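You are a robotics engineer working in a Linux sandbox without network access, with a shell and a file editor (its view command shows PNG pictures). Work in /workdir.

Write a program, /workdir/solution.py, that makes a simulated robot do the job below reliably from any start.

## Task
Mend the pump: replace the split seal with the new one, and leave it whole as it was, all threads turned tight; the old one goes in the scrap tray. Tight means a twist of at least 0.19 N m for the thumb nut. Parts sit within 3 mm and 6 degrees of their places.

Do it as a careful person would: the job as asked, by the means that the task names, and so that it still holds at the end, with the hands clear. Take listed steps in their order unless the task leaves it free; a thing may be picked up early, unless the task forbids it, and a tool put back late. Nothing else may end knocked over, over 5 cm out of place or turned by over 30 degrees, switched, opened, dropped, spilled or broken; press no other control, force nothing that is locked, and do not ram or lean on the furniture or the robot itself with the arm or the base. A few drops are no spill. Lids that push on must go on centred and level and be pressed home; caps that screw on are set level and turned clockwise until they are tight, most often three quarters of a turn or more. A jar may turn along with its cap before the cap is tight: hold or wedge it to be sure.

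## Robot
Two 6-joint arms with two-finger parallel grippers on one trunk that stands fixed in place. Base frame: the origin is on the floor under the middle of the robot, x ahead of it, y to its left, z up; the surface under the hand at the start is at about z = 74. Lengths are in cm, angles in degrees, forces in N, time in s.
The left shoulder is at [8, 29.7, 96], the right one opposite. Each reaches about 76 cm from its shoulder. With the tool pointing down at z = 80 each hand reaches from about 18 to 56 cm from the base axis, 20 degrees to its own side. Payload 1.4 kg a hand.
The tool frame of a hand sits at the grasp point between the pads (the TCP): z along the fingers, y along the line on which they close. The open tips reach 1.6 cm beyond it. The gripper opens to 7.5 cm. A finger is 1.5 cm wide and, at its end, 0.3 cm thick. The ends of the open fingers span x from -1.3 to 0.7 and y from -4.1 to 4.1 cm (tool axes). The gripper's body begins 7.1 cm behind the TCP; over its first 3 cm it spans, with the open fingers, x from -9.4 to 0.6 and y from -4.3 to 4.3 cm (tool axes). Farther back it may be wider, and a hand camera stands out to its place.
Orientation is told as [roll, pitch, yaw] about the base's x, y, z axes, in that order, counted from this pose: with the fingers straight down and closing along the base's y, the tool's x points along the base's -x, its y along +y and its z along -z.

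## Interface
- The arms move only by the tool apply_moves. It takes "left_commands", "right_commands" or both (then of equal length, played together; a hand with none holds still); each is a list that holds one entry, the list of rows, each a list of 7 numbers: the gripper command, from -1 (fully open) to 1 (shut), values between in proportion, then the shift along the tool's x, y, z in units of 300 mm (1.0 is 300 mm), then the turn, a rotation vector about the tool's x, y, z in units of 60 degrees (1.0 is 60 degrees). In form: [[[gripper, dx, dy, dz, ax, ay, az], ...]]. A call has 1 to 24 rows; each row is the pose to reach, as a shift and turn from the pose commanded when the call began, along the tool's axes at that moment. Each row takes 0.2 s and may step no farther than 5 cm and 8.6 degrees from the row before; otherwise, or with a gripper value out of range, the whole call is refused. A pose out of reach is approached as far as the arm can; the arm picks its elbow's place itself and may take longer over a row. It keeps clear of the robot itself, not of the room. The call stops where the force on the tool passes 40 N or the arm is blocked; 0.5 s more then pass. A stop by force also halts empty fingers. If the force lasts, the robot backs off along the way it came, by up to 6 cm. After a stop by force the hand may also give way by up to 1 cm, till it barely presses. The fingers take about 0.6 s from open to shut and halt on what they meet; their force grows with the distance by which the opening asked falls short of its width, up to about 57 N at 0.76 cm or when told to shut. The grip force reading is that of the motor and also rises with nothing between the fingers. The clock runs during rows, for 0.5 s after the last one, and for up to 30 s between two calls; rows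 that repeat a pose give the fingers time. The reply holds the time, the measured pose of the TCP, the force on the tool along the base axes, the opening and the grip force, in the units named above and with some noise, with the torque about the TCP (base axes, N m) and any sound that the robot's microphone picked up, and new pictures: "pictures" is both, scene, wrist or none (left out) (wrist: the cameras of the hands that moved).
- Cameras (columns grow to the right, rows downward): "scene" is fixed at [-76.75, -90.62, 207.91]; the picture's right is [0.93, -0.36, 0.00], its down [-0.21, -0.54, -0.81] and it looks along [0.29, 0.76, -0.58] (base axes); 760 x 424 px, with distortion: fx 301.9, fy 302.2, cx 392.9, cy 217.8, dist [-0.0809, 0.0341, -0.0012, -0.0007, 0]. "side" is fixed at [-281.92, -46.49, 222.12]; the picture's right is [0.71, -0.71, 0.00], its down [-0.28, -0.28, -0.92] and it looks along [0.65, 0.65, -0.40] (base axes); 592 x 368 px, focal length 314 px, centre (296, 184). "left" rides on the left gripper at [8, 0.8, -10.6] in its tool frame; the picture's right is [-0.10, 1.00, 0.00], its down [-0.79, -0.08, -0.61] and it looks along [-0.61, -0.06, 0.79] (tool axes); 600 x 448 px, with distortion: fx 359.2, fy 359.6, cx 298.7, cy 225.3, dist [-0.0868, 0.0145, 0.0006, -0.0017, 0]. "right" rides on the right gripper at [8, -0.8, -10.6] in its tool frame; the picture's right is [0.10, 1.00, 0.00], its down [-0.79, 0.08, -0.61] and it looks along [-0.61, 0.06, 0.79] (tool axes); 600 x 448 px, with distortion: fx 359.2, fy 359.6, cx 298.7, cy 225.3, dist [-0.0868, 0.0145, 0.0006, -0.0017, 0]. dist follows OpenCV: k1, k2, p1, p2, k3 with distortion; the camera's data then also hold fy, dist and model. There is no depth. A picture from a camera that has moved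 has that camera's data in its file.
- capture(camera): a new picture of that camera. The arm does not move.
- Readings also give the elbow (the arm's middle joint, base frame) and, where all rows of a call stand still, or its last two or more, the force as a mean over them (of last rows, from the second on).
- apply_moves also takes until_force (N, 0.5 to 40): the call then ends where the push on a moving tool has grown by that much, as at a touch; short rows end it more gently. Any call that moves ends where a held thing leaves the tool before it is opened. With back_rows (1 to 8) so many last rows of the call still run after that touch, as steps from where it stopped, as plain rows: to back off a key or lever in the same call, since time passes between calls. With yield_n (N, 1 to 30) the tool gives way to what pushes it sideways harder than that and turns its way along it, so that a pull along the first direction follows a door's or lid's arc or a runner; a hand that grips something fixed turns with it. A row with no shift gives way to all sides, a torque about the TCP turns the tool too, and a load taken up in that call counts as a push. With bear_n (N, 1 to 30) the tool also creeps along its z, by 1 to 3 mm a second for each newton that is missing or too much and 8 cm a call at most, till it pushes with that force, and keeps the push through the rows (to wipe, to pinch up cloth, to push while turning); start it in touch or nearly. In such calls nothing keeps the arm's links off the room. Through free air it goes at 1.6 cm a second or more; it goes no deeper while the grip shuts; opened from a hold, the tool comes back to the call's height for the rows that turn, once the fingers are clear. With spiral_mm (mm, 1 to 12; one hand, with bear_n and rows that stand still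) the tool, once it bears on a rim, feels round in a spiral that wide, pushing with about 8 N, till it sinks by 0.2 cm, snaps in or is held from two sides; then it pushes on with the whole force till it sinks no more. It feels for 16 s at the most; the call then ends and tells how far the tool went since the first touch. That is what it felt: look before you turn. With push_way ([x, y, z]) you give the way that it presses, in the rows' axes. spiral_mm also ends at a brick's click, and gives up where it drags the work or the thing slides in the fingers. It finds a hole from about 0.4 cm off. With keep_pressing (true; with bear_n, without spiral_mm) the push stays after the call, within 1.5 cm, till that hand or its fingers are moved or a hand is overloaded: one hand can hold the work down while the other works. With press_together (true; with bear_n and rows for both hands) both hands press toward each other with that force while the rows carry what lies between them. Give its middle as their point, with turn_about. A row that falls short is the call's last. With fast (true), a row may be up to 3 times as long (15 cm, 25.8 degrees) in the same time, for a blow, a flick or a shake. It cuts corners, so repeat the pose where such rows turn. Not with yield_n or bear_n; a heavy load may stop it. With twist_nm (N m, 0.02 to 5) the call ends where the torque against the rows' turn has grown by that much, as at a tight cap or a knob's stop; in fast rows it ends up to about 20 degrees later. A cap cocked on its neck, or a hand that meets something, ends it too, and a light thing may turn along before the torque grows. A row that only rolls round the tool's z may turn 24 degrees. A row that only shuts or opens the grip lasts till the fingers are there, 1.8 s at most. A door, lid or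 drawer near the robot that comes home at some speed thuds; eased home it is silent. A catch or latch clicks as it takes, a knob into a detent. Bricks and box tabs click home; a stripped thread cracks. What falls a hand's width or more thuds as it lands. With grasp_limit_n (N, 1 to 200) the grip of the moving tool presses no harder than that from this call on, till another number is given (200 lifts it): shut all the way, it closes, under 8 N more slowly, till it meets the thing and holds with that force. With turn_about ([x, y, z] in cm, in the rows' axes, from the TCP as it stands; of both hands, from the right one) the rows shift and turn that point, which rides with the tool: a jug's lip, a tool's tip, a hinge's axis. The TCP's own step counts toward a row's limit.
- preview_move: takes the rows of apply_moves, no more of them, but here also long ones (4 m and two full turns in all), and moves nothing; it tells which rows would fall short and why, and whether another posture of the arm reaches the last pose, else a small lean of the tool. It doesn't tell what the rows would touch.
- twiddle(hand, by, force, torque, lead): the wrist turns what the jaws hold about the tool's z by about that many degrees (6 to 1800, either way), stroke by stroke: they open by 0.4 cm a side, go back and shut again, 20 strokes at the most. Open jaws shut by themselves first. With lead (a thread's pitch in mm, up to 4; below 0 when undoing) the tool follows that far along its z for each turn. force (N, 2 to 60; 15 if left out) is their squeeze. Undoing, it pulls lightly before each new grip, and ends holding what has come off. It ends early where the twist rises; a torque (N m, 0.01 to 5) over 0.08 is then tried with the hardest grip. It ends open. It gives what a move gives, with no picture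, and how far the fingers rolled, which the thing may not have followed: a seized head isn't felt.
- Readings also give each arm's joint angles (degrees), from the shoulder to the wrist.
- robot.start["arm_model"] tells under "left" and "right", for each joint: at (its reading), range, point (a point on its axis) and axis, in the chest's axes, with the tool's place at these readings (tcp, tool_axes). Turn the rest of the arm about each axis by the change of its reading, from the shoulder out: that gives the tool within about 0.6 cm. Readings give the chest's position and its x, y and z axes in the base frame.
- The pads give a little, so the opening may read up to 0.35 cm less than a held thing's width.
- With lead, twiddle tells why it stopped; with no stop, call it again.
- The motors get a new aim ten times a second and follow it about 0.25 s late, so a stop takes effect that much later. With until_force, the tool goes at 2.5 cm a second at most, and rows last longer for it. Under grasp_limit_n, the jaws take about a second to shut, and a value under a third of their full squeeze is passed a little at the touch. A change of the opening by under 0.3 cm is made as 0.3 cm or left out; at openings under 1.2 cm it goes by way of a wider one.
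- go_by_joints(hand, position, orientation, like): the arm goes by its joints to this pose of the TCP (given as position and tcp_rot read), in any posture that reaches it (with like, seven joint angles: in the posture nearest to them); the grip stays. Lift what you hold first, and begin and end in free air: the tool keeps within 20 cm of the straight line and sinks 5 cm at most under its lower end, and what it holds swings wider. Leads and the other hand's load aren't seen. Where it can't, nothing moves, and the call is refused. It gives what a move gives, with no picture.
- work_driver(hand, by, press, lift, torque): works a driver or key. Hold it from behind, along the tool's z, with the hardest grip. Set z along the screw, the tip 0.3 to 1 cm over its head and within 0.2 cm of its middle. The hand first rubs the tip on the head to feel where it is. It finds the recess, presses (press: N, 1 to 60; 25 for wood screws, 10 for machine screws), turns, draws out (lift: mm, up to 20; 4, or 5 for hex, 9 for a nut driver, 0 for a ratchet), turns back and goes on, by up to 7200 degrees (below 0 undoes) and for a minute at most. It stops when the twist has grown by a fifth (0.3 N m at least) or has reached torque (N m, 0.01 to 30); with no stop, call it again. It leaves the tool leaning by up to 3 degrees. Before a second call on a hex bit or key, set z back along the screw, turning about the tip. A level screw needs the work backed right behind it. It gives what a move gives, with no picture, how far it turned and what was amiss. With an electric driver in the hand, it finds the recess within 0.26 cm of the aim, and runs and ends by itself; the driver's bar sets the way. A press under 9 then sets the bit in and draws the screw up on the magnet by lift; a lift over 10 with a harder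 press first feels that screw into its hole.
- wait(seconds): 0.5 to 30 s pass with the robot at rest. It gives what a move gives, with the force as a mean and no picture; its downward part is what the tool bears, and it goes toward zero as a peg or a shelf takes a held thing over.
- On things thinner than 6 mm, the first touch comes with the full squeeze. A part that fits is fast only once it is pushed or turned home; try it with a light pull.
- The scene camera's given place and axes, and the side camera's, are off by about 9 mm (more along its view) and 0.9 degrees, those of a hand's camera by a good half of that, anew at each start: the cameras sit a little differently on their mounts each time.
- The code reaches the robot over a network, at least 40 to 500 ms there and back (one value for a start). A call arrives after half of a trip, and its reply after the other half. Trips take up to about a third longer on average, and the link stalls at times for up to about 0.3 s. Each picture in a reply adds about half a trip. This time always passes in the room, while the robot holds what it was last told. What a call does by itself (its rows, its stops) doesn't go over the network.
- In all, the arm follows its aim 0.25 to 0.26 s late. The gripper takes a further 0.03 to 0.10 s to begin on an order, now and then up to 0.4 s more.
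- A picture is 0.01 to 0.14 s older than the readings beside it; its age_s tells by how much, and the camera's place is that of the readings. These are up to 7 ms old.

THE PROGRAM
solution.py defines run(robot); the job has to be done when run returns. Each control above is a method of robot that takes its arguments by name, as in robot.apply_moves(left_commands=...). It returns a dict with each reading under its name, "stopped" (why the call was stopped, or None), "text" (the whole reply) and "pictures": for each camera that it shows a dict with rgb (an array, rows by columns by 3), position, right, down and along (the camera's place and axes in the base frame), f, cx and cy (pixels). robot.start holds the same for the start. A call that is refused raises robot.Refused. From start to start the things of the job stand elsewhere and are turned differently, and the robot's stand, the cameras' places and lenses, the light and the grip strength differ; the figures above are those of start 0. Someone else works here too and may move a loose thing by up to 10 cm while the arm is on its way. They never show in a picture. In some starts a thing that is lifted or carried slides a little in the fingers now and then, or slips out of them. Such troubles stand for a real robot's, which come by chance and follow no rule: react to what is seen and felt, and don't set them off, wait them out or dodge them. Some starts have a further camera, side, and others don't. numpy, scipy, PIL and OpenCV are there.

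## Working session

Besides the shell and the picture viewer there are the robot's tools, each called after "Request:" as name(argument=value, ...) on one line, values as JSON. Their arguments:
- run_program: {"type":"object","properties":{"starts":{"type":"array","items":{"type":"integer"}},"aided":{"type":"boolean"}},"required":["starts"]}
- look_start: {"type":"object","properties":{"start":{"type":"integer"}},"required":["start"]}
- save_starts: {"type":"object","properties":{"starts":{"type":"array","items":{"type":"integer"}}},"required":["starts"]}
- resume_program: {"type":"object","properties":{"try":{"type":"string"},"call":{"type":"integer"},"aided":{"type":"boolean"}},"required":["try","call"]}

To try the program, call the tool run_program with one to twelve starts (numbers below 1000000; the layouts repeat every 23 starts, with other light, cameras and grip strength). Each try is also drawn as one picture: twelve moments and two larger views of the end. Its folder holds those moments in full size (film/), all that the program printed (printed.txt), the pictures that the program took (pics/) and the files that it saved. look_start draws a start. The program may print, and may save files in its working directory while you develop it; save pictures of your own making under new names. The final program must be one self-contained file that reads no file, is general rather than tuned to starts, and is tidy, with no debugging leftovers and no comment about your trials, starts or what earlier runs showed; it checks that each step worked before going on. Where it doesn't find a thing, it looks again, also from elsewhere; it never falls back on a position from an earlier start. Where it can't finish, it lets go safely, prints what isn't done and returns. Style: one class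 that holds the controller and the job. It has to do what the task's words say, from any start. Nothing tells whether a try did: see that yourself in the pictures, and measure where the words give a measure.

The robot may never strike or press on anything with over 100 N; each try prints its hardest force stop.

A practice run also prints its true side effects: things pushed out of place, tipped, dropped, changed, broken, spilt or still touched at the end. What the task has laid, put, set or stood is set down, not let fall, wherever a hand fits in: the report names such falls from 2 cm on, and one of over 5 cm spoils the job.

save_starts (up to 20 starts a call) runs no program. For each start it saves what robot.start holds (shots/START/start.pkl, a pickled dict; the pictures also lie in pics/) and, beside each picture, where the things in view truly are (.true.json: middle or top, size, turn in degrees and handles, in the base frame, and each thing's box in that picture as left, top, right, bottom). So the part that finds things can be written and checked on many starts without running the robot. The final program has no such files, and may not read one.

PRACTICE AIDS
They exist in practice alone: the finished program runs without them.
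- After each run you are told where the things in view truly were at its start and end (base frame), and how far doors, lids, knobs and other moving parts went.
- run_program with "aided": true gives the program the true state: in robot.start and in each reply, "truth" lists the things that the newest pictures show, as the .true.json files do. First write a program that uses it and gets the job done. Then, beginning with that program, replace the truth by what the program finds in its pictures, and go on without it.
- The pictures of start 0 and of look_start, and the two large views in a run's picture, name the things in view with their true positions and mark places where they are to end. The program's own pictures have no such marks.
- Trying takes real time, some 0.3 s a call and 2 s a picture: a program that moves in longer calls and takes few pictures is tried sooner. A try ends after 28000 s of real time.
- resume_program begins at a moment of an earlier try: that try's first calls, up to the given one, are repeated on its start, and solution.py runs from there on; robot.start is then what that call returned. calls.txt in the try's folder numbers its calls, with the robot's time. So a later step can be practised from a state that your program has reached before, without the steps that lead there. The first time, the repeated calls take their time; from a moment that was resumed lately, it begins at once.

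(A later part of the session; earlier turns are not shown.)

```bash
cd /workdir && wc -l dev/*.py && cat dev/p3_job.py | sed -n 1,420p
```

```text
    16 dev/acc.py
    13 dev/an10.py
    12 dev/an11.py
    50 dev/an12.py
    14 dev/an13.py
    17 dev/an14.py
    18 dev/an15.py
    23 dev/an16.py
    14 dev/an3.py
    18 dev/an3b.py
    19 dev/an4.py
    28 dev/an5.py
    14 dev/an6.py
    19 dev/an7.py
    15 dev/an8.py
     9 dev/an9.py
    76 dev/ba.py
    44 dev/base.py
    14 dev/e1.py
    28 dev/e10.py
    21 dev/e11.py
    19 dev/e12.py
    25 dev/e13.py
    14 dev/e14.py
    13 dev/e15.py
    20 dev/e16.py
    13 dev/e17.py
    23 dev/e18.py
    19 dev/e19.py
    24 dev/e2.py
    20 dev/e20.py
    23 dev/e21.py
    15 dev/e22.py
    16 dev/e23.py
    38 dev/e24.py
    19 dev/e25.py
    23 dev/e3.py
    20 dev/e4.py
    26 dev/e5.py
    20 dev/e6.py
    26 dev/e7.py
    31 dev/e8.py
    17 dev/e9.py
    27 dev/e_pull.py
    33 dev/e_rock.py
    14 dev/ed.py
    10 dev/full.py
    33 dev/kin.py
     8 dev/lg.py
     9 dev/off.py
     6 dev/ov.py
   506 dev/p1_geom.py
   424 dev/p1_v3.py
   493 dev/p1_v4.py
   495 dev/p1_v5.py
   506 dev/p1_v6.py
   506 dev/p1_v7.py
   516 dev/p2_ctl.py
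   218 dev/p2_old.py
   253 dev/p2_v2.py
   303 dev/p2_v3.py
   453 dev/p2_v4.py
   488 dev/p2_v5.py
   488 dev/p2_v6.py
   504 dev/p2_v7.py
   630 dev/p3_job.py
   320 dev/p3_v3.py
   566 dev/p3_v4.py
   576 dev/p3_v5.py
   584 dev/p3_v6.py
   604 dev/p3_v7.py
    94 dev/p9_dev.py
    18 dev/reach.py
    10 dev/reach2.py
    17 dev/reach3.py
    17 dev/replay.py
    17 dev/sheet.py
    20 dev/show.py
    16 dev/t_mount.py
    18 dev/t_mount2.py
   103 dev/vis.py
    15 dev/x_askew.py
    12 dev/x_prev.py
    20 dev/x_rel.py
    11 dev/x_tmp.py
    10 dev/x_upto.py
    13 dev/zoom.py
 10930 total

    def note(self, tag, values):
        pass

    # ------------------------------------------------------------ taking from the board and setting down

    def grasp_for(self, part, pose, yaw, tilt):
        """The pose that takes a part. A seal is held a little behind the pads, so that it fits between the studs."""
        forward_by = 0.3 if part.shape is SEAL else 0
        return grasp_at(pose[:3, 3] + forward_by * ahead(yaw) + (0, 0, part.pad), yaw, tilt)

    def approach_for(self, part, pose, arm, tilt, margin=0.1):
        """The heading from which an arm best gets at a part that stands at pose, or None."""
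        if part is self.yoke:
            yaws = yaw_of(pose) + np.array([-90, 90])
        else:
            usual = self.bearing(pose[:2, 3], arm) if part.shape is SEAL else 0
            yaws = usual + np.array(sorted(range(-105, 106, 15), key=abs))
        obstacles, best = BLOCK + self.shapes('pump', 'loose', 'board', but=part), (margin, None)
        for yaw in yaws:
            goal = self.grasp_for(part, pose, yaw, tilt)
            points = np.vstack([carry(goal, hand_points(min(OPEN, part.width + 2.2))),
                                carry(pose, footprint(part.shape))[:None if margin > 1 else 0]])
            room = min(2.0, *(clearance(points, solid) for solid in obstacles),
                       (BOARD[0] - points[:, 0] + 0.7 * points[:, 2]).min())
            if room > best[0] and self.reaches(goal, arm) and self.reaches(raised(goal, 3), arm):
                best = (room + 0.1, yaw)
        return best[1]

    def clamp(self, part, force, opening, tolerance=0.6):
        """Shuts the jaws toward an opening and checks that they have met a part."""
        self.follow([waypoint(self.arm.angles, opening)] * 7, touching=True, grasp_limit_n=force)
        if abs(self.arm.width - part.width) > tolerance:
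            self.set_jaws(min(OPEN, part.width + 1.5))
            raise Setback(f'the {part.name} was not gripped')

    def grip(self, part):
        opening = SEAL_HOLD if part.shape is SEAL else max(0, part.width - 1.5)
        self.clamp(part, 40 if part is self.barrel else 30, opening)
        self.hold(part)

    def hold(self, part):
        arm = self.arm
        if part is not self.yoke:
            x, y = np.cross(self.tool()[:3, 1], part.pose[:3, 2]) @ part.pose[:3, :2]
            part.pose = part.pose @ frame(axes=rot((0, 0, np.degrees(np.arctan2(y, x)))))
        arm.held, arm.grip, part.place = part, inv(self.tool()) @ part.pose, 'hand'
        arm.grip[1, 3] -= (arm.grip @ (0, 0, part.pad, 1))[1]
        arm.burden, arm.match = part.weight, 0.65

    def release(self, place, opening):
        arm, part = self.arm, self.arm.held
        part.pose, part.place, arm.held, arm.burden = self.held_pose(), place, None, 0.0
        eased = self.by_shoulder(0.05)
        self.follow([waypoint(eased)] * 2 + [waypoint(eased, opening)] * 3, touching=True)

    def pick(self, part, yaw, tilt):
        """Takes a part from the board."""
        self.travel(raised(self.grasp_for(part, part.pose, yaw, tilt), 3), opening=min(OPEN, part.width + 2.2))
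        self.locate(part, self.look(), 0.8)
        for height in (1.5, 0, 0, 0):
            if part is self.yoke:
                yaw += (yaw_of(part.pose) - yaw) % 180 - 90
            self.move(raised(self.grasp_for(part, part.pose, yaw, tilt), height), pace=1.2, touching=not height)
            self.locate(part, self.look(), 0.3 if height else 0.15)
            miss = gap(self.grasp_for(part, part.pose, yaw, tilt), self.tool())[:3]
            self.note('pick', miss)
            if not height and abs(miss @ ahead(yaw)) < 0.2 and norm(miss) < 0.4 and miss[2] > -0.25:
                break
        self.grip(part)
        self.rise(2.5 + STROKE * (part is self.barrel), 1.0, touching=True)
        self.look_at_held()

    def upright(self, foot, yaw):
        """The tool pose that holds the part as upright as the hand can, with its foot at a point, heading yaw."""
        grip = self.arm.grip
        x, y, z = grip[:3, 2]
        tilt, roll = np.degrees(np.arctan2(-x, -z)), np.degrees(np.arcsin(y))
        axes = rot(np.clip(roll, -10, 10) * ahead(yaw)) @ attitude(yaw, np.clip(tilt, 5, 40))
        if self.arm.held is self.yoke:
            axes = rot((0, 0, (yaw - yaw_of(axes @ grip[:3, :3])) % 180 - 90)) @ axes
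        return frame(foot - axes @ grip[:3, 3], axes)

    def free_spot(self, part):
        """The clear place nearest to a part's usual one, and the heading from which to set it down there."""
        arm, tilt = self.arm, lean(self.upright(np.zeros(3), 0) @ np.diag([-1, 1, -1, 1]))
        taker, taker_tilt = (self.arms['right'], 30) if part is self.old_seal else (self.arms['left'], TILT)
        usual = np.add(part.spot, (0.6 * (49 - self.bench[0, 3]), 0))  # further out where the pump is near the robot
        spots = usual + np.mgrid[-20:21:2, -20:21:2].reshape(2, -1).T
        for spot in sorted(spots[(np.abs(spots) < BOARD - 4).all(1)], key=lambda spot: norm(spot - usual)):
            pose = frame((*spot, 0))
            yaw = self.approach_for(part, pose, arm, tilt, 1.5)
            if yaw is not None and self.approach_for(part, pose, taker, taker_tilt, 1.5) is not None:
                return pose[:3, 3], yaw
        raise Setback(f'there is no room for the {part.name}')

    def set_down(self, foot, yaw, place, opening):
        """Lowers the held part from above the point foot until it stands, and lets go."""
        part = self.arm.held
        self.move(self.upright(foot + (0, 0, 0.8), yaw), pace=1.2)
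        if part is self.barrel:
            self.move(self.upright(foot, yaw), pace=0.5, touching=True)
            self.arm.burden, self.arm.grip = 0.0, self.with_stroke(0)
            for force in (0, 1, 2, 3):
                if self.held_pose()[2, 3] > 0.5:
                    self.move(self.upright(foot, yaw), pace=0.5, touching=True, push=-force)
        for depth in (0.4, 0.9, 1.4):
            goal = self.upright(foot - (0, 0, depth), yaw)
            self.move(goal, pace=0.5, touching=True)
            if self.tool()[2, 3] > goal[2, 3] + 0.25:
                break
        self.release(place, opening)
        part.pose = frame((*part.pose[:2, 3], foot[2]), rot((0, 0, yaw_of(part.pose))))
        self.rise(4, 2)

    def set_aside(self):
        part = self.arm.held
        foot, yaw = self.free_spot(part)
        self.travel(self.upright(foot + (0, 0, 3.2), yaw))
        self.look_at_held()
        self.set_down(foot, yaw, 'board', min(OPEN, part.width + 1.6))
        self.locate(part, self.look(), 0.4)

    def fetch(self, part, arm):
        """Takes a part from the board, best with the given arm, else in any way so that it can be moved nearer."""
        other = self.arms['left' if arm.name == 'right' else 'right']
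        tilts = (TILT, 30, 38, 10) if arm.name == 'left' else (30, 38, TILT, 10)
        for taker, tilt in [(taker, tilt) for taker in (arm, other) for tilt in tilts]:
            if self.approach_for(part, part.pose, taker, tilt) is not None:
                self.use(taker)
                yaw = self.approach_for(part, part.pose, taker, tilt)
                if yaw is not None:
                    return self.pick(part, yaw, tilt)
        part.place = None
        raise Setback(f'the {part.name} cannot be reached')

    def scrap(self):
        """Sets the held seal down in the scrap tray."""
        tray = self.tray
        for height, doubt in ((6, 1.0), (4, 0.3)):
            if tray.place is None:
                self.find(tray)
            yaw = self.bearing(tray.pose[:2, 3])
            self.travel(self.upright(tray.pose[:3, 3] + (0, 0, height), yaw))
            self.locate(tray, self.look(), doubt)
        self.look_at_held()
        self.set_down(tray.pose[:3, 3] + (0, 0, 0.4), yaw, 'tray', 6.0)
        view, seal = self.look(), self.old_seal
        inside = carry(tray.pose, np.mgrid[-4:4:17j, -4:4:17j, 1.4:2].reshape(3, -1).T)
        self.note('in tray', [colour_share(view, seal.colour, inside)])
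        if colour_share(view, seal.colour, inside) < 0.05:
            seal.place = None
            raise Setback('the old seal is not seen in the tray')

    # ------------------------------------------------------------ working on the pump

    def reach_onto(self, point, yaw, tilt, opening, heights):
        """Lowers the open hand to a point of the pump, looking on the way."""
        for height in heights:
            goal = grasp_at(np.add(point, (0, 0, height)), yaw, tilt)
            if height == heights[0]:
                self.travel(goal, opening=opening)
            else:
                self.move(goal, pace=1.2, touching=not height)
            self.look(True)

    def line_up(self, mouth):
        """Steers the held part until its foot would land on the point mouth if the shoulder lowered it."""
        arm = self.arm
        for count in range(8):
            pose = self.look_at_held(True)
            arc = self.flow(arm.grip[:3, 3])[:3, 1]
            miss = (mouth - pose[:3, 3] - arc / arc[2] * (mouth[2] - pose[2, 3]))[:2]
            turn = -yaw_of(pose) if arm.held is self.yoke else 0.0
            self.note('line', np.r_[miss, turn, pose[2, 3] - mouth[2]])
            if norm(miss) + 0.06 * abs(turn) < 0.08 + 0.01 * count:
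                return
            angles = self.by_wrist(0.8 * miss, 0.8 * turn, arm.grip[:3, 3])
            if pose[2, 3] < mouth[2] + 0.25:
                angles = self.by_shoulder(mouth[2] + 0.6 - pose[2, 3], arm.grip[:3, 3])
            self.trim(angles)

    def lower_to(self, height, push=0.0):
        """Lowers the held part's foot by the shoulder alone."""
        rise = height - self.held_pose()[2, 3]
        count = 1 + int(abs(rise) / 0.3)
        path = [waypoint(self.by_shoulder(rise * (k + 1) / count, self.arm.grip[:3, 3]), push=-push)
                for k in range(count)]
        self.follow(path + path[-1:], touching=True)

    def start_onto(self, mouth, yaw, depth, coax=None):
        """Gets the held part onto the stud or spigot that ends at mouth, at least depth down it."""
        for offset in (0, 0.15, -0.15, 0):
            self.check_hold()
            self.move(self.upright(mouth + (0, 0, 0.9), yaw), pace=1, touching=offset != 0)
            self.line_up(mouth + offset * ahead(yaw))
            for attempt in range(3):
                if attempt < 2 or coax is None:
                    self.lower_to(mouth[2] - depth - 0.2 - 0.3 * attempt)
                else:
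                    coax()
                pose = self.look_at_held(True)
                if norm(pose[:2, 3] - mouth[:2]) > 0.5 or lean(pose) > 13:
                    break
                if pose[2, 3] < mouth[2] - depth:
                    return
            self.lower_to(mouth[2] + 0.9)
        raise Setback(f'the {self.arm.held.name} does not go on')

    def sits_well(self):
        """Whether the held part sits in the fingers as the work on the pump needs it."""
        part, hand = self.arm.held, inv(self.arm.grip)
        tilt, pad = lean(hand @ np.diag([-1, 1, -1, 1])), carry(hand, PAD)
        self.note('sits', np.r_[tilt, pad])
        if part.shape is SEAL:
            return 14 < tilt < 25 and -0.3 < pad[0] < 0.8 and 0.5 < pad[2] < 1.42
        return 12 < tilt < 28 and norm(pad[:2]) < 0.8 and (part is self.barrel or abs(pad[2] - part.pad) < 0.6)

    def check_hold(self):
        if not self.sits_well():
            raise Setback(f'the {self.arm.held.name} has shifted in the fingers')

    # ------------------------------------------------------------ the nuts

    def swing(self, centre):
        """The headings between which the hand can turn about an upright axis."""
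        ends = []
        for side in (-10, 10):
            yaw = -20
            while abs(yaw + 20) < 100 and all(self.reaches(grasp_at(centre + (0, 0, z), yaw + side)) for z in (0, 2)):
                yaw += side
            ends.append(yaw)
        if ends[1] - ends[0] < 40:
            raise Setback('a nut is out of reach')
        return ends

    def arc(self, centre, start, end, pace, push=0.0):
        """Waypoints that turn the hand about an upright axis, by pace degrees a row."""
        yaws = np.linspace(start, end, 1 + int(np.ceil(abs(end - start) / pace)))[1:]
        return [waypoint(self.aim(grasp_at(centre, yaw)), push=push) for yaw in yaws]

    def stroke(self, centre, start, end, force, push):
        """Opens the jaws, goes round the nut at centre to the heading start, grips it and turns it to end."""
        path = [waypoint(self.arm.angles), waypoint(self.arm.angles, 3.8)]
        path += self.arc(centre, heading(self.tool()), start, 23)
        path += [path[-1], waypoint(path[-1].angles, 1.8), *self.arc(centre, start, end, 20, push)]
        self.follow(path, touching=True, fast=True, grasp_limit_n=force)

    def reach_nut(self, nut):
        """Brings the open jaws round a nut; returns the headings between which they can turn it."""
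        centre = carry(nut.pose, (0, 0, nut.pad))
        low, high = self.swing(centre)
        if norm(self.pad() - centre) > 0.8:
            self.reach_onto(centre, np.clip(0, low, high), TILT, 3.8, (3, 0))
        return low, high

    def unscrew(self, nut):
        seated = nut.seat[2, 3]
        low, high = self.swing(carry(nut.seat, (0, 0, nut.pad)))
        for yaw in (high, (low + high) / 2, low):
            self.travel(grasp_at(carry(nut.pose, (0, 0, nut.pad + 2)), yaw), opening=3.8)
            self.look(True)
        self.move(grasp_at(carry(nut.pose, (0, 0, nut.pad)), low + 5), pace=1)
        nut.place = 'loose'
        height = self.height_on_pump(nut, nut.pose[2, 3])
        for _ in range(int(12 * 360 / (high - low))):
            centre = (*nut.seat[:2, 3], min(height, seated + THREAD) + nut.pad)
            stiff = height < seated + 0.12
            self.stroke(centre, low, high, 45 if stiff else 25, -3 if stiff else 3.5)
            self.jolts += stiff
            lifted = self.pad()[2] - nut.pad
            if lifted > STUD_TOP - 0.2 and self.arm.width > 2.2:
                nut.pose = frame(self.pad() - (0, 0, nut.pad))
            else:
                height = self.height_on_pump(nut, max(height + PITCH * (high - low) / 360, lifted - 0.2), 0.3)
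            if nut.pose[2, 3] > seated + THREAD + 0.3:
                self.hold(nut)
                self.rise(2.5, 1.2, touching=True)
                if self.look_at_held(True)[2, 3] > STUD_TOP + 0.6:
                    return
                self.release('loose', 3.8)
                height = self.height_on_pump(nut, seated + THREAD)
        raise Setback(f'the {nut.name} does not come off')

    def start_nut(self, nut):
        def coax():
            now = heading(self.tool())
            self.follow([waypoint(self.aim(self.upright(mouth - (0, 0, 0.4), turned)), push=-2)
                         for turned in np.linspace(now, now - 50, 8)], touching=True)

        mouth = np.array([*nut.seat[:2, 3], STUD_TOP])
        low, high = self.swing(mouth)
        yaw = min(max(0, low + 50), high)
        self.travel(self.upright(mouth + (0, 0, 2.5), yaw))
        self.look_at_held(True)
        self.start_onto(mouth, yaw, 0.35, coax)
        self.follow(self.arc(mouth + (0, 0, nut.pad - 0.6), heading(self.tool()), low, 20, -2), True, fast=True)
        self.release('loose', 3.8)
        self.height_on_pump(nut, STUD_TOP - 0.7)

    def run_down(self, nut):
        """Turns a nut down until it just meets the yoke. Further alone, it would tip the yoke."""
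        low, high = self.reach_nut(nut)
        height = self.height_on_pump(nut, nut.pose[2, 3])
        for count in range(int(14 * 360 / (high - low))):
            if height < nut.seat[2, 3] + 0.04:
                break
            turn = min(high - low, (height - nut.seat[2, 3]) / PITCH * 360)
            self.stroke((*nut.seat[:2, 3], height + nut.pad - 0.05), high, high - turn, 15, -2)
            before, height = height, self.height_on_pump(nut, height - PITCH * turn / 360)
            if height < nut.seat[2, 3] + 0.15 and height > before - 0.01:
                break
        else:
            raise Setback(f'the {nut.name} does not run down')
        nut.place, nut.pose = 'pump', nut.seat
        self.set_jaws(3.8)
        self.rise(2.5)

    def tighten(self, nut):
        """Turns a seated nut in small steps until the twist is reached; returns how far it turned."""
        centre, turned = carry(nut.seat, (0, 0, nut.pad)), 0
        low, high = self.reach_nut(nut)
        low, high = max(low, -100), min(high, 40)
        while turned < 720:
            self.stroke(centre, high, high - 4, 45, -3)
            yaw, twist = high - 4, 0.0
            while yaw > low and twist < TIGHT:
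                yaw = max(low, yaw - np.clip((TIGHT + 0.06 - twist) / 0.028, 4, 10))
                self.follow([waypoint(self.aim(grasp_at(centre, yaw)), push=-3)] * 4, touching=True)
                self.jolts += 1
                twist = max(twist, self.readings[f'{self.arm.name}_wrist_torque'][2])
                self.note('twist', [yaw, heading(self.tool()), self.readings[f'{self.arm.name}_wrist_torque'][2]])
            turned += high - yaw
            self.follow([waypoint(self.arm.angles)] * 2 + [waypoint(self.arm.angles, 3.8)] * 2, touching=True)
            if twist >= TIGHT:
                self.rise(2.5)
                return turned
            self.look(True)
        raise Setback(f'the {nut.name} does not get tight')

    # ------------------------------------------------------------ the yoke and the cylinder

    def take_yoke(self, yoke):
        self.reach_onto(carry(yoke.pose, (0, 0, yoke.pad)), -90, TILT, 5.2, (5, 2, 0))
        self.grip(yoke)
        self.move(self.upright((0, 0, STUD_TOP + 0.4), -90), pace=0.5, touching=True)
        for x, y in ((0, 0), (0.4, 0), (-0.4, 0), (0, 0.4), (0, -0.4)):
            self.move(self.upright((x, y, ROD_TOP + 1.7), -90), pace=1.2, touching=True)
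            if self.look_at_held(True)[2, 3] > ROD_TOP + 0.5:
                return
        self.release('loose', 5.2)
        raise Setback('the yoke does not come off')

    def start_yoke(self, yoke):
        self.travel(self.upright((0, 0, ROD_TOP + 1.5), -90))
        self.look_at_held(True)
        self.move(self.upright((0, 0, ROD_TOP + 0.6), -90), pace=1)
        self.look_at_held(True)
        self.start_onto(np.array([0, 0, STUD_TOP]), -90, 0.4)
        self.lower_yoke(yoke)

    def lower_yoke(self, yoke):
        if yoke.place == 'loose':
            self.reach_onto(carry(yoke.pose, (0, 0, yoke.pad)), -90, TILT, 5.2, (4, 1.5, 0))
            self.grip(yoke)
        for push, (x, y) in zip((1, 2, 3, 4, 5, 6), ((0, 0), (0, 0), (0.4, 0), (-0.4, 0), (0, 0.4), (0, -0.4))):
            self.move(self.upright((x, y, yoke.seat[2, 3]), -90), pace=0.4, touching=True, push=-push)
            if self.look_at_held(True)[2, 3] < yoke.seat[2, 3] + 0.25:
                break
        self.release('loose', 5.2)
        height = self.height_on_pump(yoke, yoke.pose[2, 3])
        self.rise(4)
        if height > yoke.seat[2, 3] + 0.25:
            raise Setback('the yoke does not go down')
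        yoke.place, yoke.pose = 'pump', yoke.seat

    def take_barrel(self, part):
        """The piston's rod carries the cylinder, the spacer and the guide bush, so that they stay together."""
        self.reach_onto(carry(part.pose, (0, 0, part.pad)), 0, TILT, 3.4, (4, 1.8, 0))
        self.grip(part)
        self.arm.grip = self.with_stroke(STROKE)
        for force in (0, 2, 4):
            self.move(self.upright((0, 0, SPIGOT_TOP + 1.5), 0), pace=0.7, touching=True, push=force)
            if self.look_at_held(True)[2, 3] > SPIGOT_TOP + 0.7:
                return self.move(self.upright((-8, 0, SPIGOT_TOP + 1.5), 0), pace=2)
        raise Setback('the cylinder does not come off')

    def start_barrel(self, part):
        for x in (-8, 0):
            (self.travel if x else self.move)(self.upright((x, 0, SPIGOT_TOP + 1.6), 0))
            self.look_at_held(True)
        self.start_onto(np.array([0, 0, SPIGOT_TOP]), 0, 0.5)
        self.lower_barrel(part)

    def lower_barrel(self, part):
        """Pushes the piston home by its rod, and then the cylinder by the guide bush."""
        if part.place == 'loose':
            self.reach_onto(carry(part.pose, (0, 0, part.pad)), 0, TILT, 3.4, (4, 1.8, 0))
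            self.grip(part)
        self.arm.burden, self.arm.grip = 0.0, self.with_stroke(0)
        goal = self.upright(part.seat[:3, 3], 0)
        self.move(goal, pace=0.5, touching=True)
        for force in (3, 7, 12):
            self.press(goal, force)
            self.note('piston', self.held_pose()[:3, 3])
        self.release('loose', 3.0)
        if self.height_on_pump(part, part.seat[2, 3] + 0.3, 0.4) > part.seat[2, 3] + 0.15:
            on_bush = grasp_at(carry(part.seat, (0.3, 0, 8.2)), 0)
            self.move(on_bush, pace=0.5, touching=True)
            for force in (5, 12):
                self.press(on_bush, force)
        self.rise(4)
        if self.height_on_pump(part, part.seat[2, 3] + 0.2, 0.3) > part.seat[2, 3] + 0.35:
            raise Setback('the cylinder does not go down')
        part.place, part.pose = 'pump', part.seat

    # ------------------------------------------------------------ the seals

    def seal_grasp(self, seal, height, roll=0.0):
        """The pose with the pads at a height beside a seal on the pump, rolled about its middle."""
```

```bash
cd /workdir && sed -n 420,640p dev/p3_job.py
```

```text
        """The pose with the pads at a height beside a seal on the pump, rolled about its middle."""
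        middle, x, y = carry(seal.pose, (0, 0, 0.5)), 0, 0
        if lean(seal.pose) > ASKEW:
            x, y = middle[0], np.clip(middle[1], -1.0, 1.1)
            roll = np.clip(10 - 5 * abs(x), 4, 8) * np.clip(3 * seal.pose[0, 2], -1, 1)
        grasp = grasp_at((x, y + SEAL_Y, height), -90, SEAL_TILT - 5.5 * y)
        return frame(middle, rot((0, roll, 0))) @ frame(-middle) @ grasp

    def rock_seal(self, seal, top):
        """Rocks the clamped seal up the spigot until the pads are above top; tells whether it has come free before.

        A straight pull would lift the pump. Once it is out of its seat, the seal gives in the jaws.
        """
        firm = self.arm.width - 0.12
        for count in range(24):
            start = self.pad()[2]
            rocked = waypoint(self.aim(self.seal_grasp(seal, start, 7 * (-1) ** count)), push=4 + count // 3)
            stuck = self.follow([rocked] * 3, touching=True) and self.arm.width > firm
            self.jolts += 1
            seal.pose = raised(seal.pose, self.pad()[2] - start)
            self.note('rock', self.pad())
            if not stuck or self.pad()[2] > top:
                return not stuck
        return False

    def take_seal(self, seal):
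        """The studs let the fingers reach only the top edge of a seated seal, so it is taken anew half way up."""
        if self.pad()[2] > 12 or norm(self.pad()[:2]) > 2.5:
            self.reach_onto((0, SEAL_Y, 4.3), -90, SEAL_TILT, 7.0, (12, 5))
        self.move(self.seal_grasp(seal, 7.5), pace=1, opening=7.0)
        for _ in range(5):
            height, askew = self.height_on_pump(seal, seal.pose[2, 3]), lean(seal.pose) > ASKEW
            seated, low = height < 3.9 and not askew, 4.3 if askew else max(4.3, height + 0.4)
            for z in (6.4 + 0.8 * askew, low)[int(self.pad()[2] < 7):]:
                self.move(self.seal_grasp(seal, z), pace=0.7, touching=z < 6)
                self.look(True)
            self.clamp(seal, 40, 4.3 if askew else 4.5, 0.6 + 0.5 * askew)
            seal.place, depth = 'loose', self.pad() - seal.pose[:3, 3]
            if askew or self.rock_seal(seal, self.pad()[2] + 4.15 - height if seated else 7):
                self.rise(1.5, 0.4, touching=True)
                self.move(self.seal_grasp(seal, 10), pace=0.7)
                left = colour_share(self.look(True), seal.colour, contour(2.0, SPIGOT_TOP - 0.3)[:, :3])
                self.note('left on pump', [left])
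                if left < 0.15:
                    seal.pose = frame(self.pad() - depth, seal.pose[:3, :3])
                    self.hold(seal)
                    self.look_at_held(True)
                    return self.move(raised(self.tool(), STUD_TOP + 2.5 - self.pad()[2]), pace=2)
            else:
                self.follow([waypoint(self.aim(self.seal_grasp(seal, self.pad()[2])))] * 3, touching=True)
            self.set_jaws(7.0)
            self.move(self.seal_grasp(seal, min(self.pad()[2], 7.5)), pace=1, touching=True)
        raise Setback(f'the {seal.name} does not come off')

    def start_seal(self, seal):
        """Lays a seal into the spigot's chamfer. Where one side catches, the other dips and shows the way."""
        self.travel(self.upright((0, 0, STUD_TOP + 1.5), -90))
        for height, pace in ((9, 2), (SPIGOT_TOP + 0.9, 1)):
            self.look_at_held(True)
            self.check_hold()
            self.move(self.upright((0, 0, height), -90), pace=pace)
        self.line_up(np.array([0, 0, SPIGOT_TOP]))
        axis = self.held_pose()[:2, 2]
        for depth in (-0.2, 0.05, 0.3, 0.55):
            self.lower_to(SPIGOT_TOP - depth)
            pose = self.look_at_held(True)
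            dip = pose[:2, 2] - axis
            shift = -0.2 * dip / norm(dip) if norm(dip) > 0.05 else -pose[:2, 3]
            for _ in range(2):
                if norm(shift) > 0.13:
                    self.follow([waypoint(self.by_wrist(shift))] * 2, touching=True)
                    pose = self.look_at_held(True)
                    axis, shift = pose[:2, 2], -pose[:2, 3]
        self.release('loose', 6.2)
        self.height_on_pump(seal, seal.pose[2, 3])

    def press_point(self, seal):
        """Where the fingertips bear on a seal, toward its higher end, and the opening that sets them on its face."""
        top, (slope_x, slope_y, level) = carry(seal.pose, (0, 0, 1)), seal.pose[:3, 2]
        y = np.clip(top[1] - 0.2 - 5 * slope_y, -1.1, 0.8)
        half = np.sqrt(max(2.2 ** 2 - (y - top[1]) ** 2, 1) * (1 - slope_x ** 2))
        height = top[2] + (abs(slope_x) * half - slope_y * (y - top[1])) / level
        beside_spigot = height < SPIGOT_TOP + 0.6
        return np.array([0 if beside_spigot else top[0], y, height]), max(2 * half - 0.3, 3.8 * beside_spigot)

    def press_seal(self, seal):
        """Presses a seal home with the fingertips, on both sides of the spigot; one that is stuck is taken off."""
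        if self.pad()[2] > 12 or norm(self.pad()[:2]) > 2.5:
            self.reach_onto((0, SEAL_Y, SPIGOT_TOP + 3.5), -90, SEAL_TILT, 4.1, (9, 2.5))
        drift, home = np.zeros(3), False
        for force in (2, 4, 7, 10, 13, 17, 22, 26, 26, 28):
            if norm(carry(seal.pose, (0, 0, 0.5))[:2]) > 0.6 or lean(seal.pose) > 20 and force > 10:
                break
            point, opening = self.press_point(seal)
            goal = frame(point - drift, attitude(-90, TILT - 5 * point[1])) @ frame(-TIP)
            self.move(raised(goal, 0.9), pace=0.7, touching=True)
            self.set_jaws(opening)
            self.look(True)
            self.move(goal, pace=0.5, touching=True)
            drift += 0.7 * (carry(self.tool(), TIP) - point) * (1, 1, 0)
            self.note('tips', carry(self.tool(), TIP))
            self.follow([waypoint(self.aim(goal), push=-force * share) for share in (0.4, 0.7, 1, 1)], touching=True)
            self.note('tips', carry(self.tool(), TIP))
            self.jolts += 1
            self.move(raised(goal, 0.9), pace=0.5, touching=True)
            home = self.height_on_pump(seal, seal.pose[2, 3]) < seal.seat[2, 3] + 0.2
            if home and force > 20:
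                break
        if not home and seal.pose[2, 3] > 3.7:
            return self.take_seal(seal)
        self.move(self.seal_grasp(seal, 8), self.seal_grasp(seal, STUD_TOP + 2.5))
        if not home:
            raise Setback('the new seal does not go home')
        seal.place, seal.pose = 'pump', seal.seat

    # ------------------------------------------------------------ the whole job

    def advance(self, part, place):
        """Takes the next step that brings a part nearer to a place."""
        take, start, finish = (self.take_seal, self.start_seal, self.press_seal) if part.shape is SEAL else \
            (self.unscrew, self.start_nut, self.run_down) if part.shape is NUT else \
            (self.take_yoke, self.start_yoke, self.lower_yoke) if part is self.yoke else \
            (self.take_barrel, self.start_barrel, self.lower_barrel)
        arm = self.arms['right' if place == 'tray' else 'left']
        self.note(f'>> {part.name}: {part.place} -> {place}', [])
        if part.place is None:
            self.find(part)
        elif part.place == 'board':
            self.fetch(part, arm)
        elif part.place != 'hand':
            self.use(self.arms['left'])
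            (finish if place == 'pump' else take)(part)
        elif place == 'tray' and self.arm is arm:
            self.scrap()
        elif place == 'pump' and self.arm is arm and self.sits_well():
            start(part)
        else:
            self.set_aside()

    def bring(self, part, place):
        for _ in range(10):
            if part.place == place:
                return
            self.advance(part, place)
        raise Setback(f'the {part.name} does not get to the {place}')

    def tighten_both(self):
        """Tightens the nuts in turn until neither gives more than the play of the hand."""
        self.use(self.arms['left'])
        for count in range(5):
            if max([self.tighten(nut) for nut in self.nuts]) < 50 and count:
                return
        raise Setback('the nuts do not stay tight')

    def back_off(self):
        """Frees the hand, lifts it and makes sure where the pump and the held part are."""
        arm = self.arm
        if not arm.held:
            self.set_jaws(min(OPEN, arm.width + 1.2))
        if arm.held is self.barrel and norm(self.held_pose()[:2, 3]) < 5:
            arm.grip = self.with_stroke(STROKE)
            self.move(*(self.upright((x, 0, SPIGOT_TOP + 1.6), 0) for x in (0, -8)), pace=1, touching=True)
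        elif arm.held is not self.barrel:
            self.rise(np.clip(ROD_TOP + 2.5 - self.pad()[2], 1, 20 if norm(self.pad()[:2]) < 8 else 3), touching=True)
        if not self.register(self.snapshot(), 5):
            self.find_pump()
        if arm.held:
            self.look_at_held()

    def attempt(self, step, *arguments):
        """Makes a step, and again after a setback."""
        for count in range(6):
            try:
                if count:
                    self.back_off()
                return step(*arguments)
            except Setback as setback:
                print(f'Setback: {setback}.')
                if count == 5:
                    raise

    def plan(self):
        """The job's steps: what each achieves, and the method that makes it with its arguments."""
        return [('find the pump', self.use, self.arms['left']),
                *((f'find the {part.name}', self.bring, part, 'board') for part in (self.new_seal, self.tray)),
                *((f'take off the {part.name}', self.bring, part, 'board')
                  for part in (*self.nuts, self.yoke, self.barrel, self.old_seal)),
                *((f'fit the {part.name}', self.bring, part, 'pump')
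                  for part in (self.new_seal, self.barrel, self.yoke, *self.nuts[::-1])),
                ('tighten the nuts', self.tighten_both),
                ('put the old seal in the scrap tray', self.bring, self.old_seal, 'tray')]

    def mend(self):
        steps = self.plan()
        try:
            while steps:
                self.attempt(*steps[0][1:])
                steps.pop(0)
            print('The pump is mended, and the old seal lies in the scrap tray.')
        except Setback:
            print('Not done: ' + '; '.join(step[0] for step in steps) + '.')
            with suppress(Setback):
                self.back_off()
                if self.arm.held:
                    self.set_aside()
        with suppress(Setback):
            self.park()


def run(robot):
    PumpMender(robot).mend()
```

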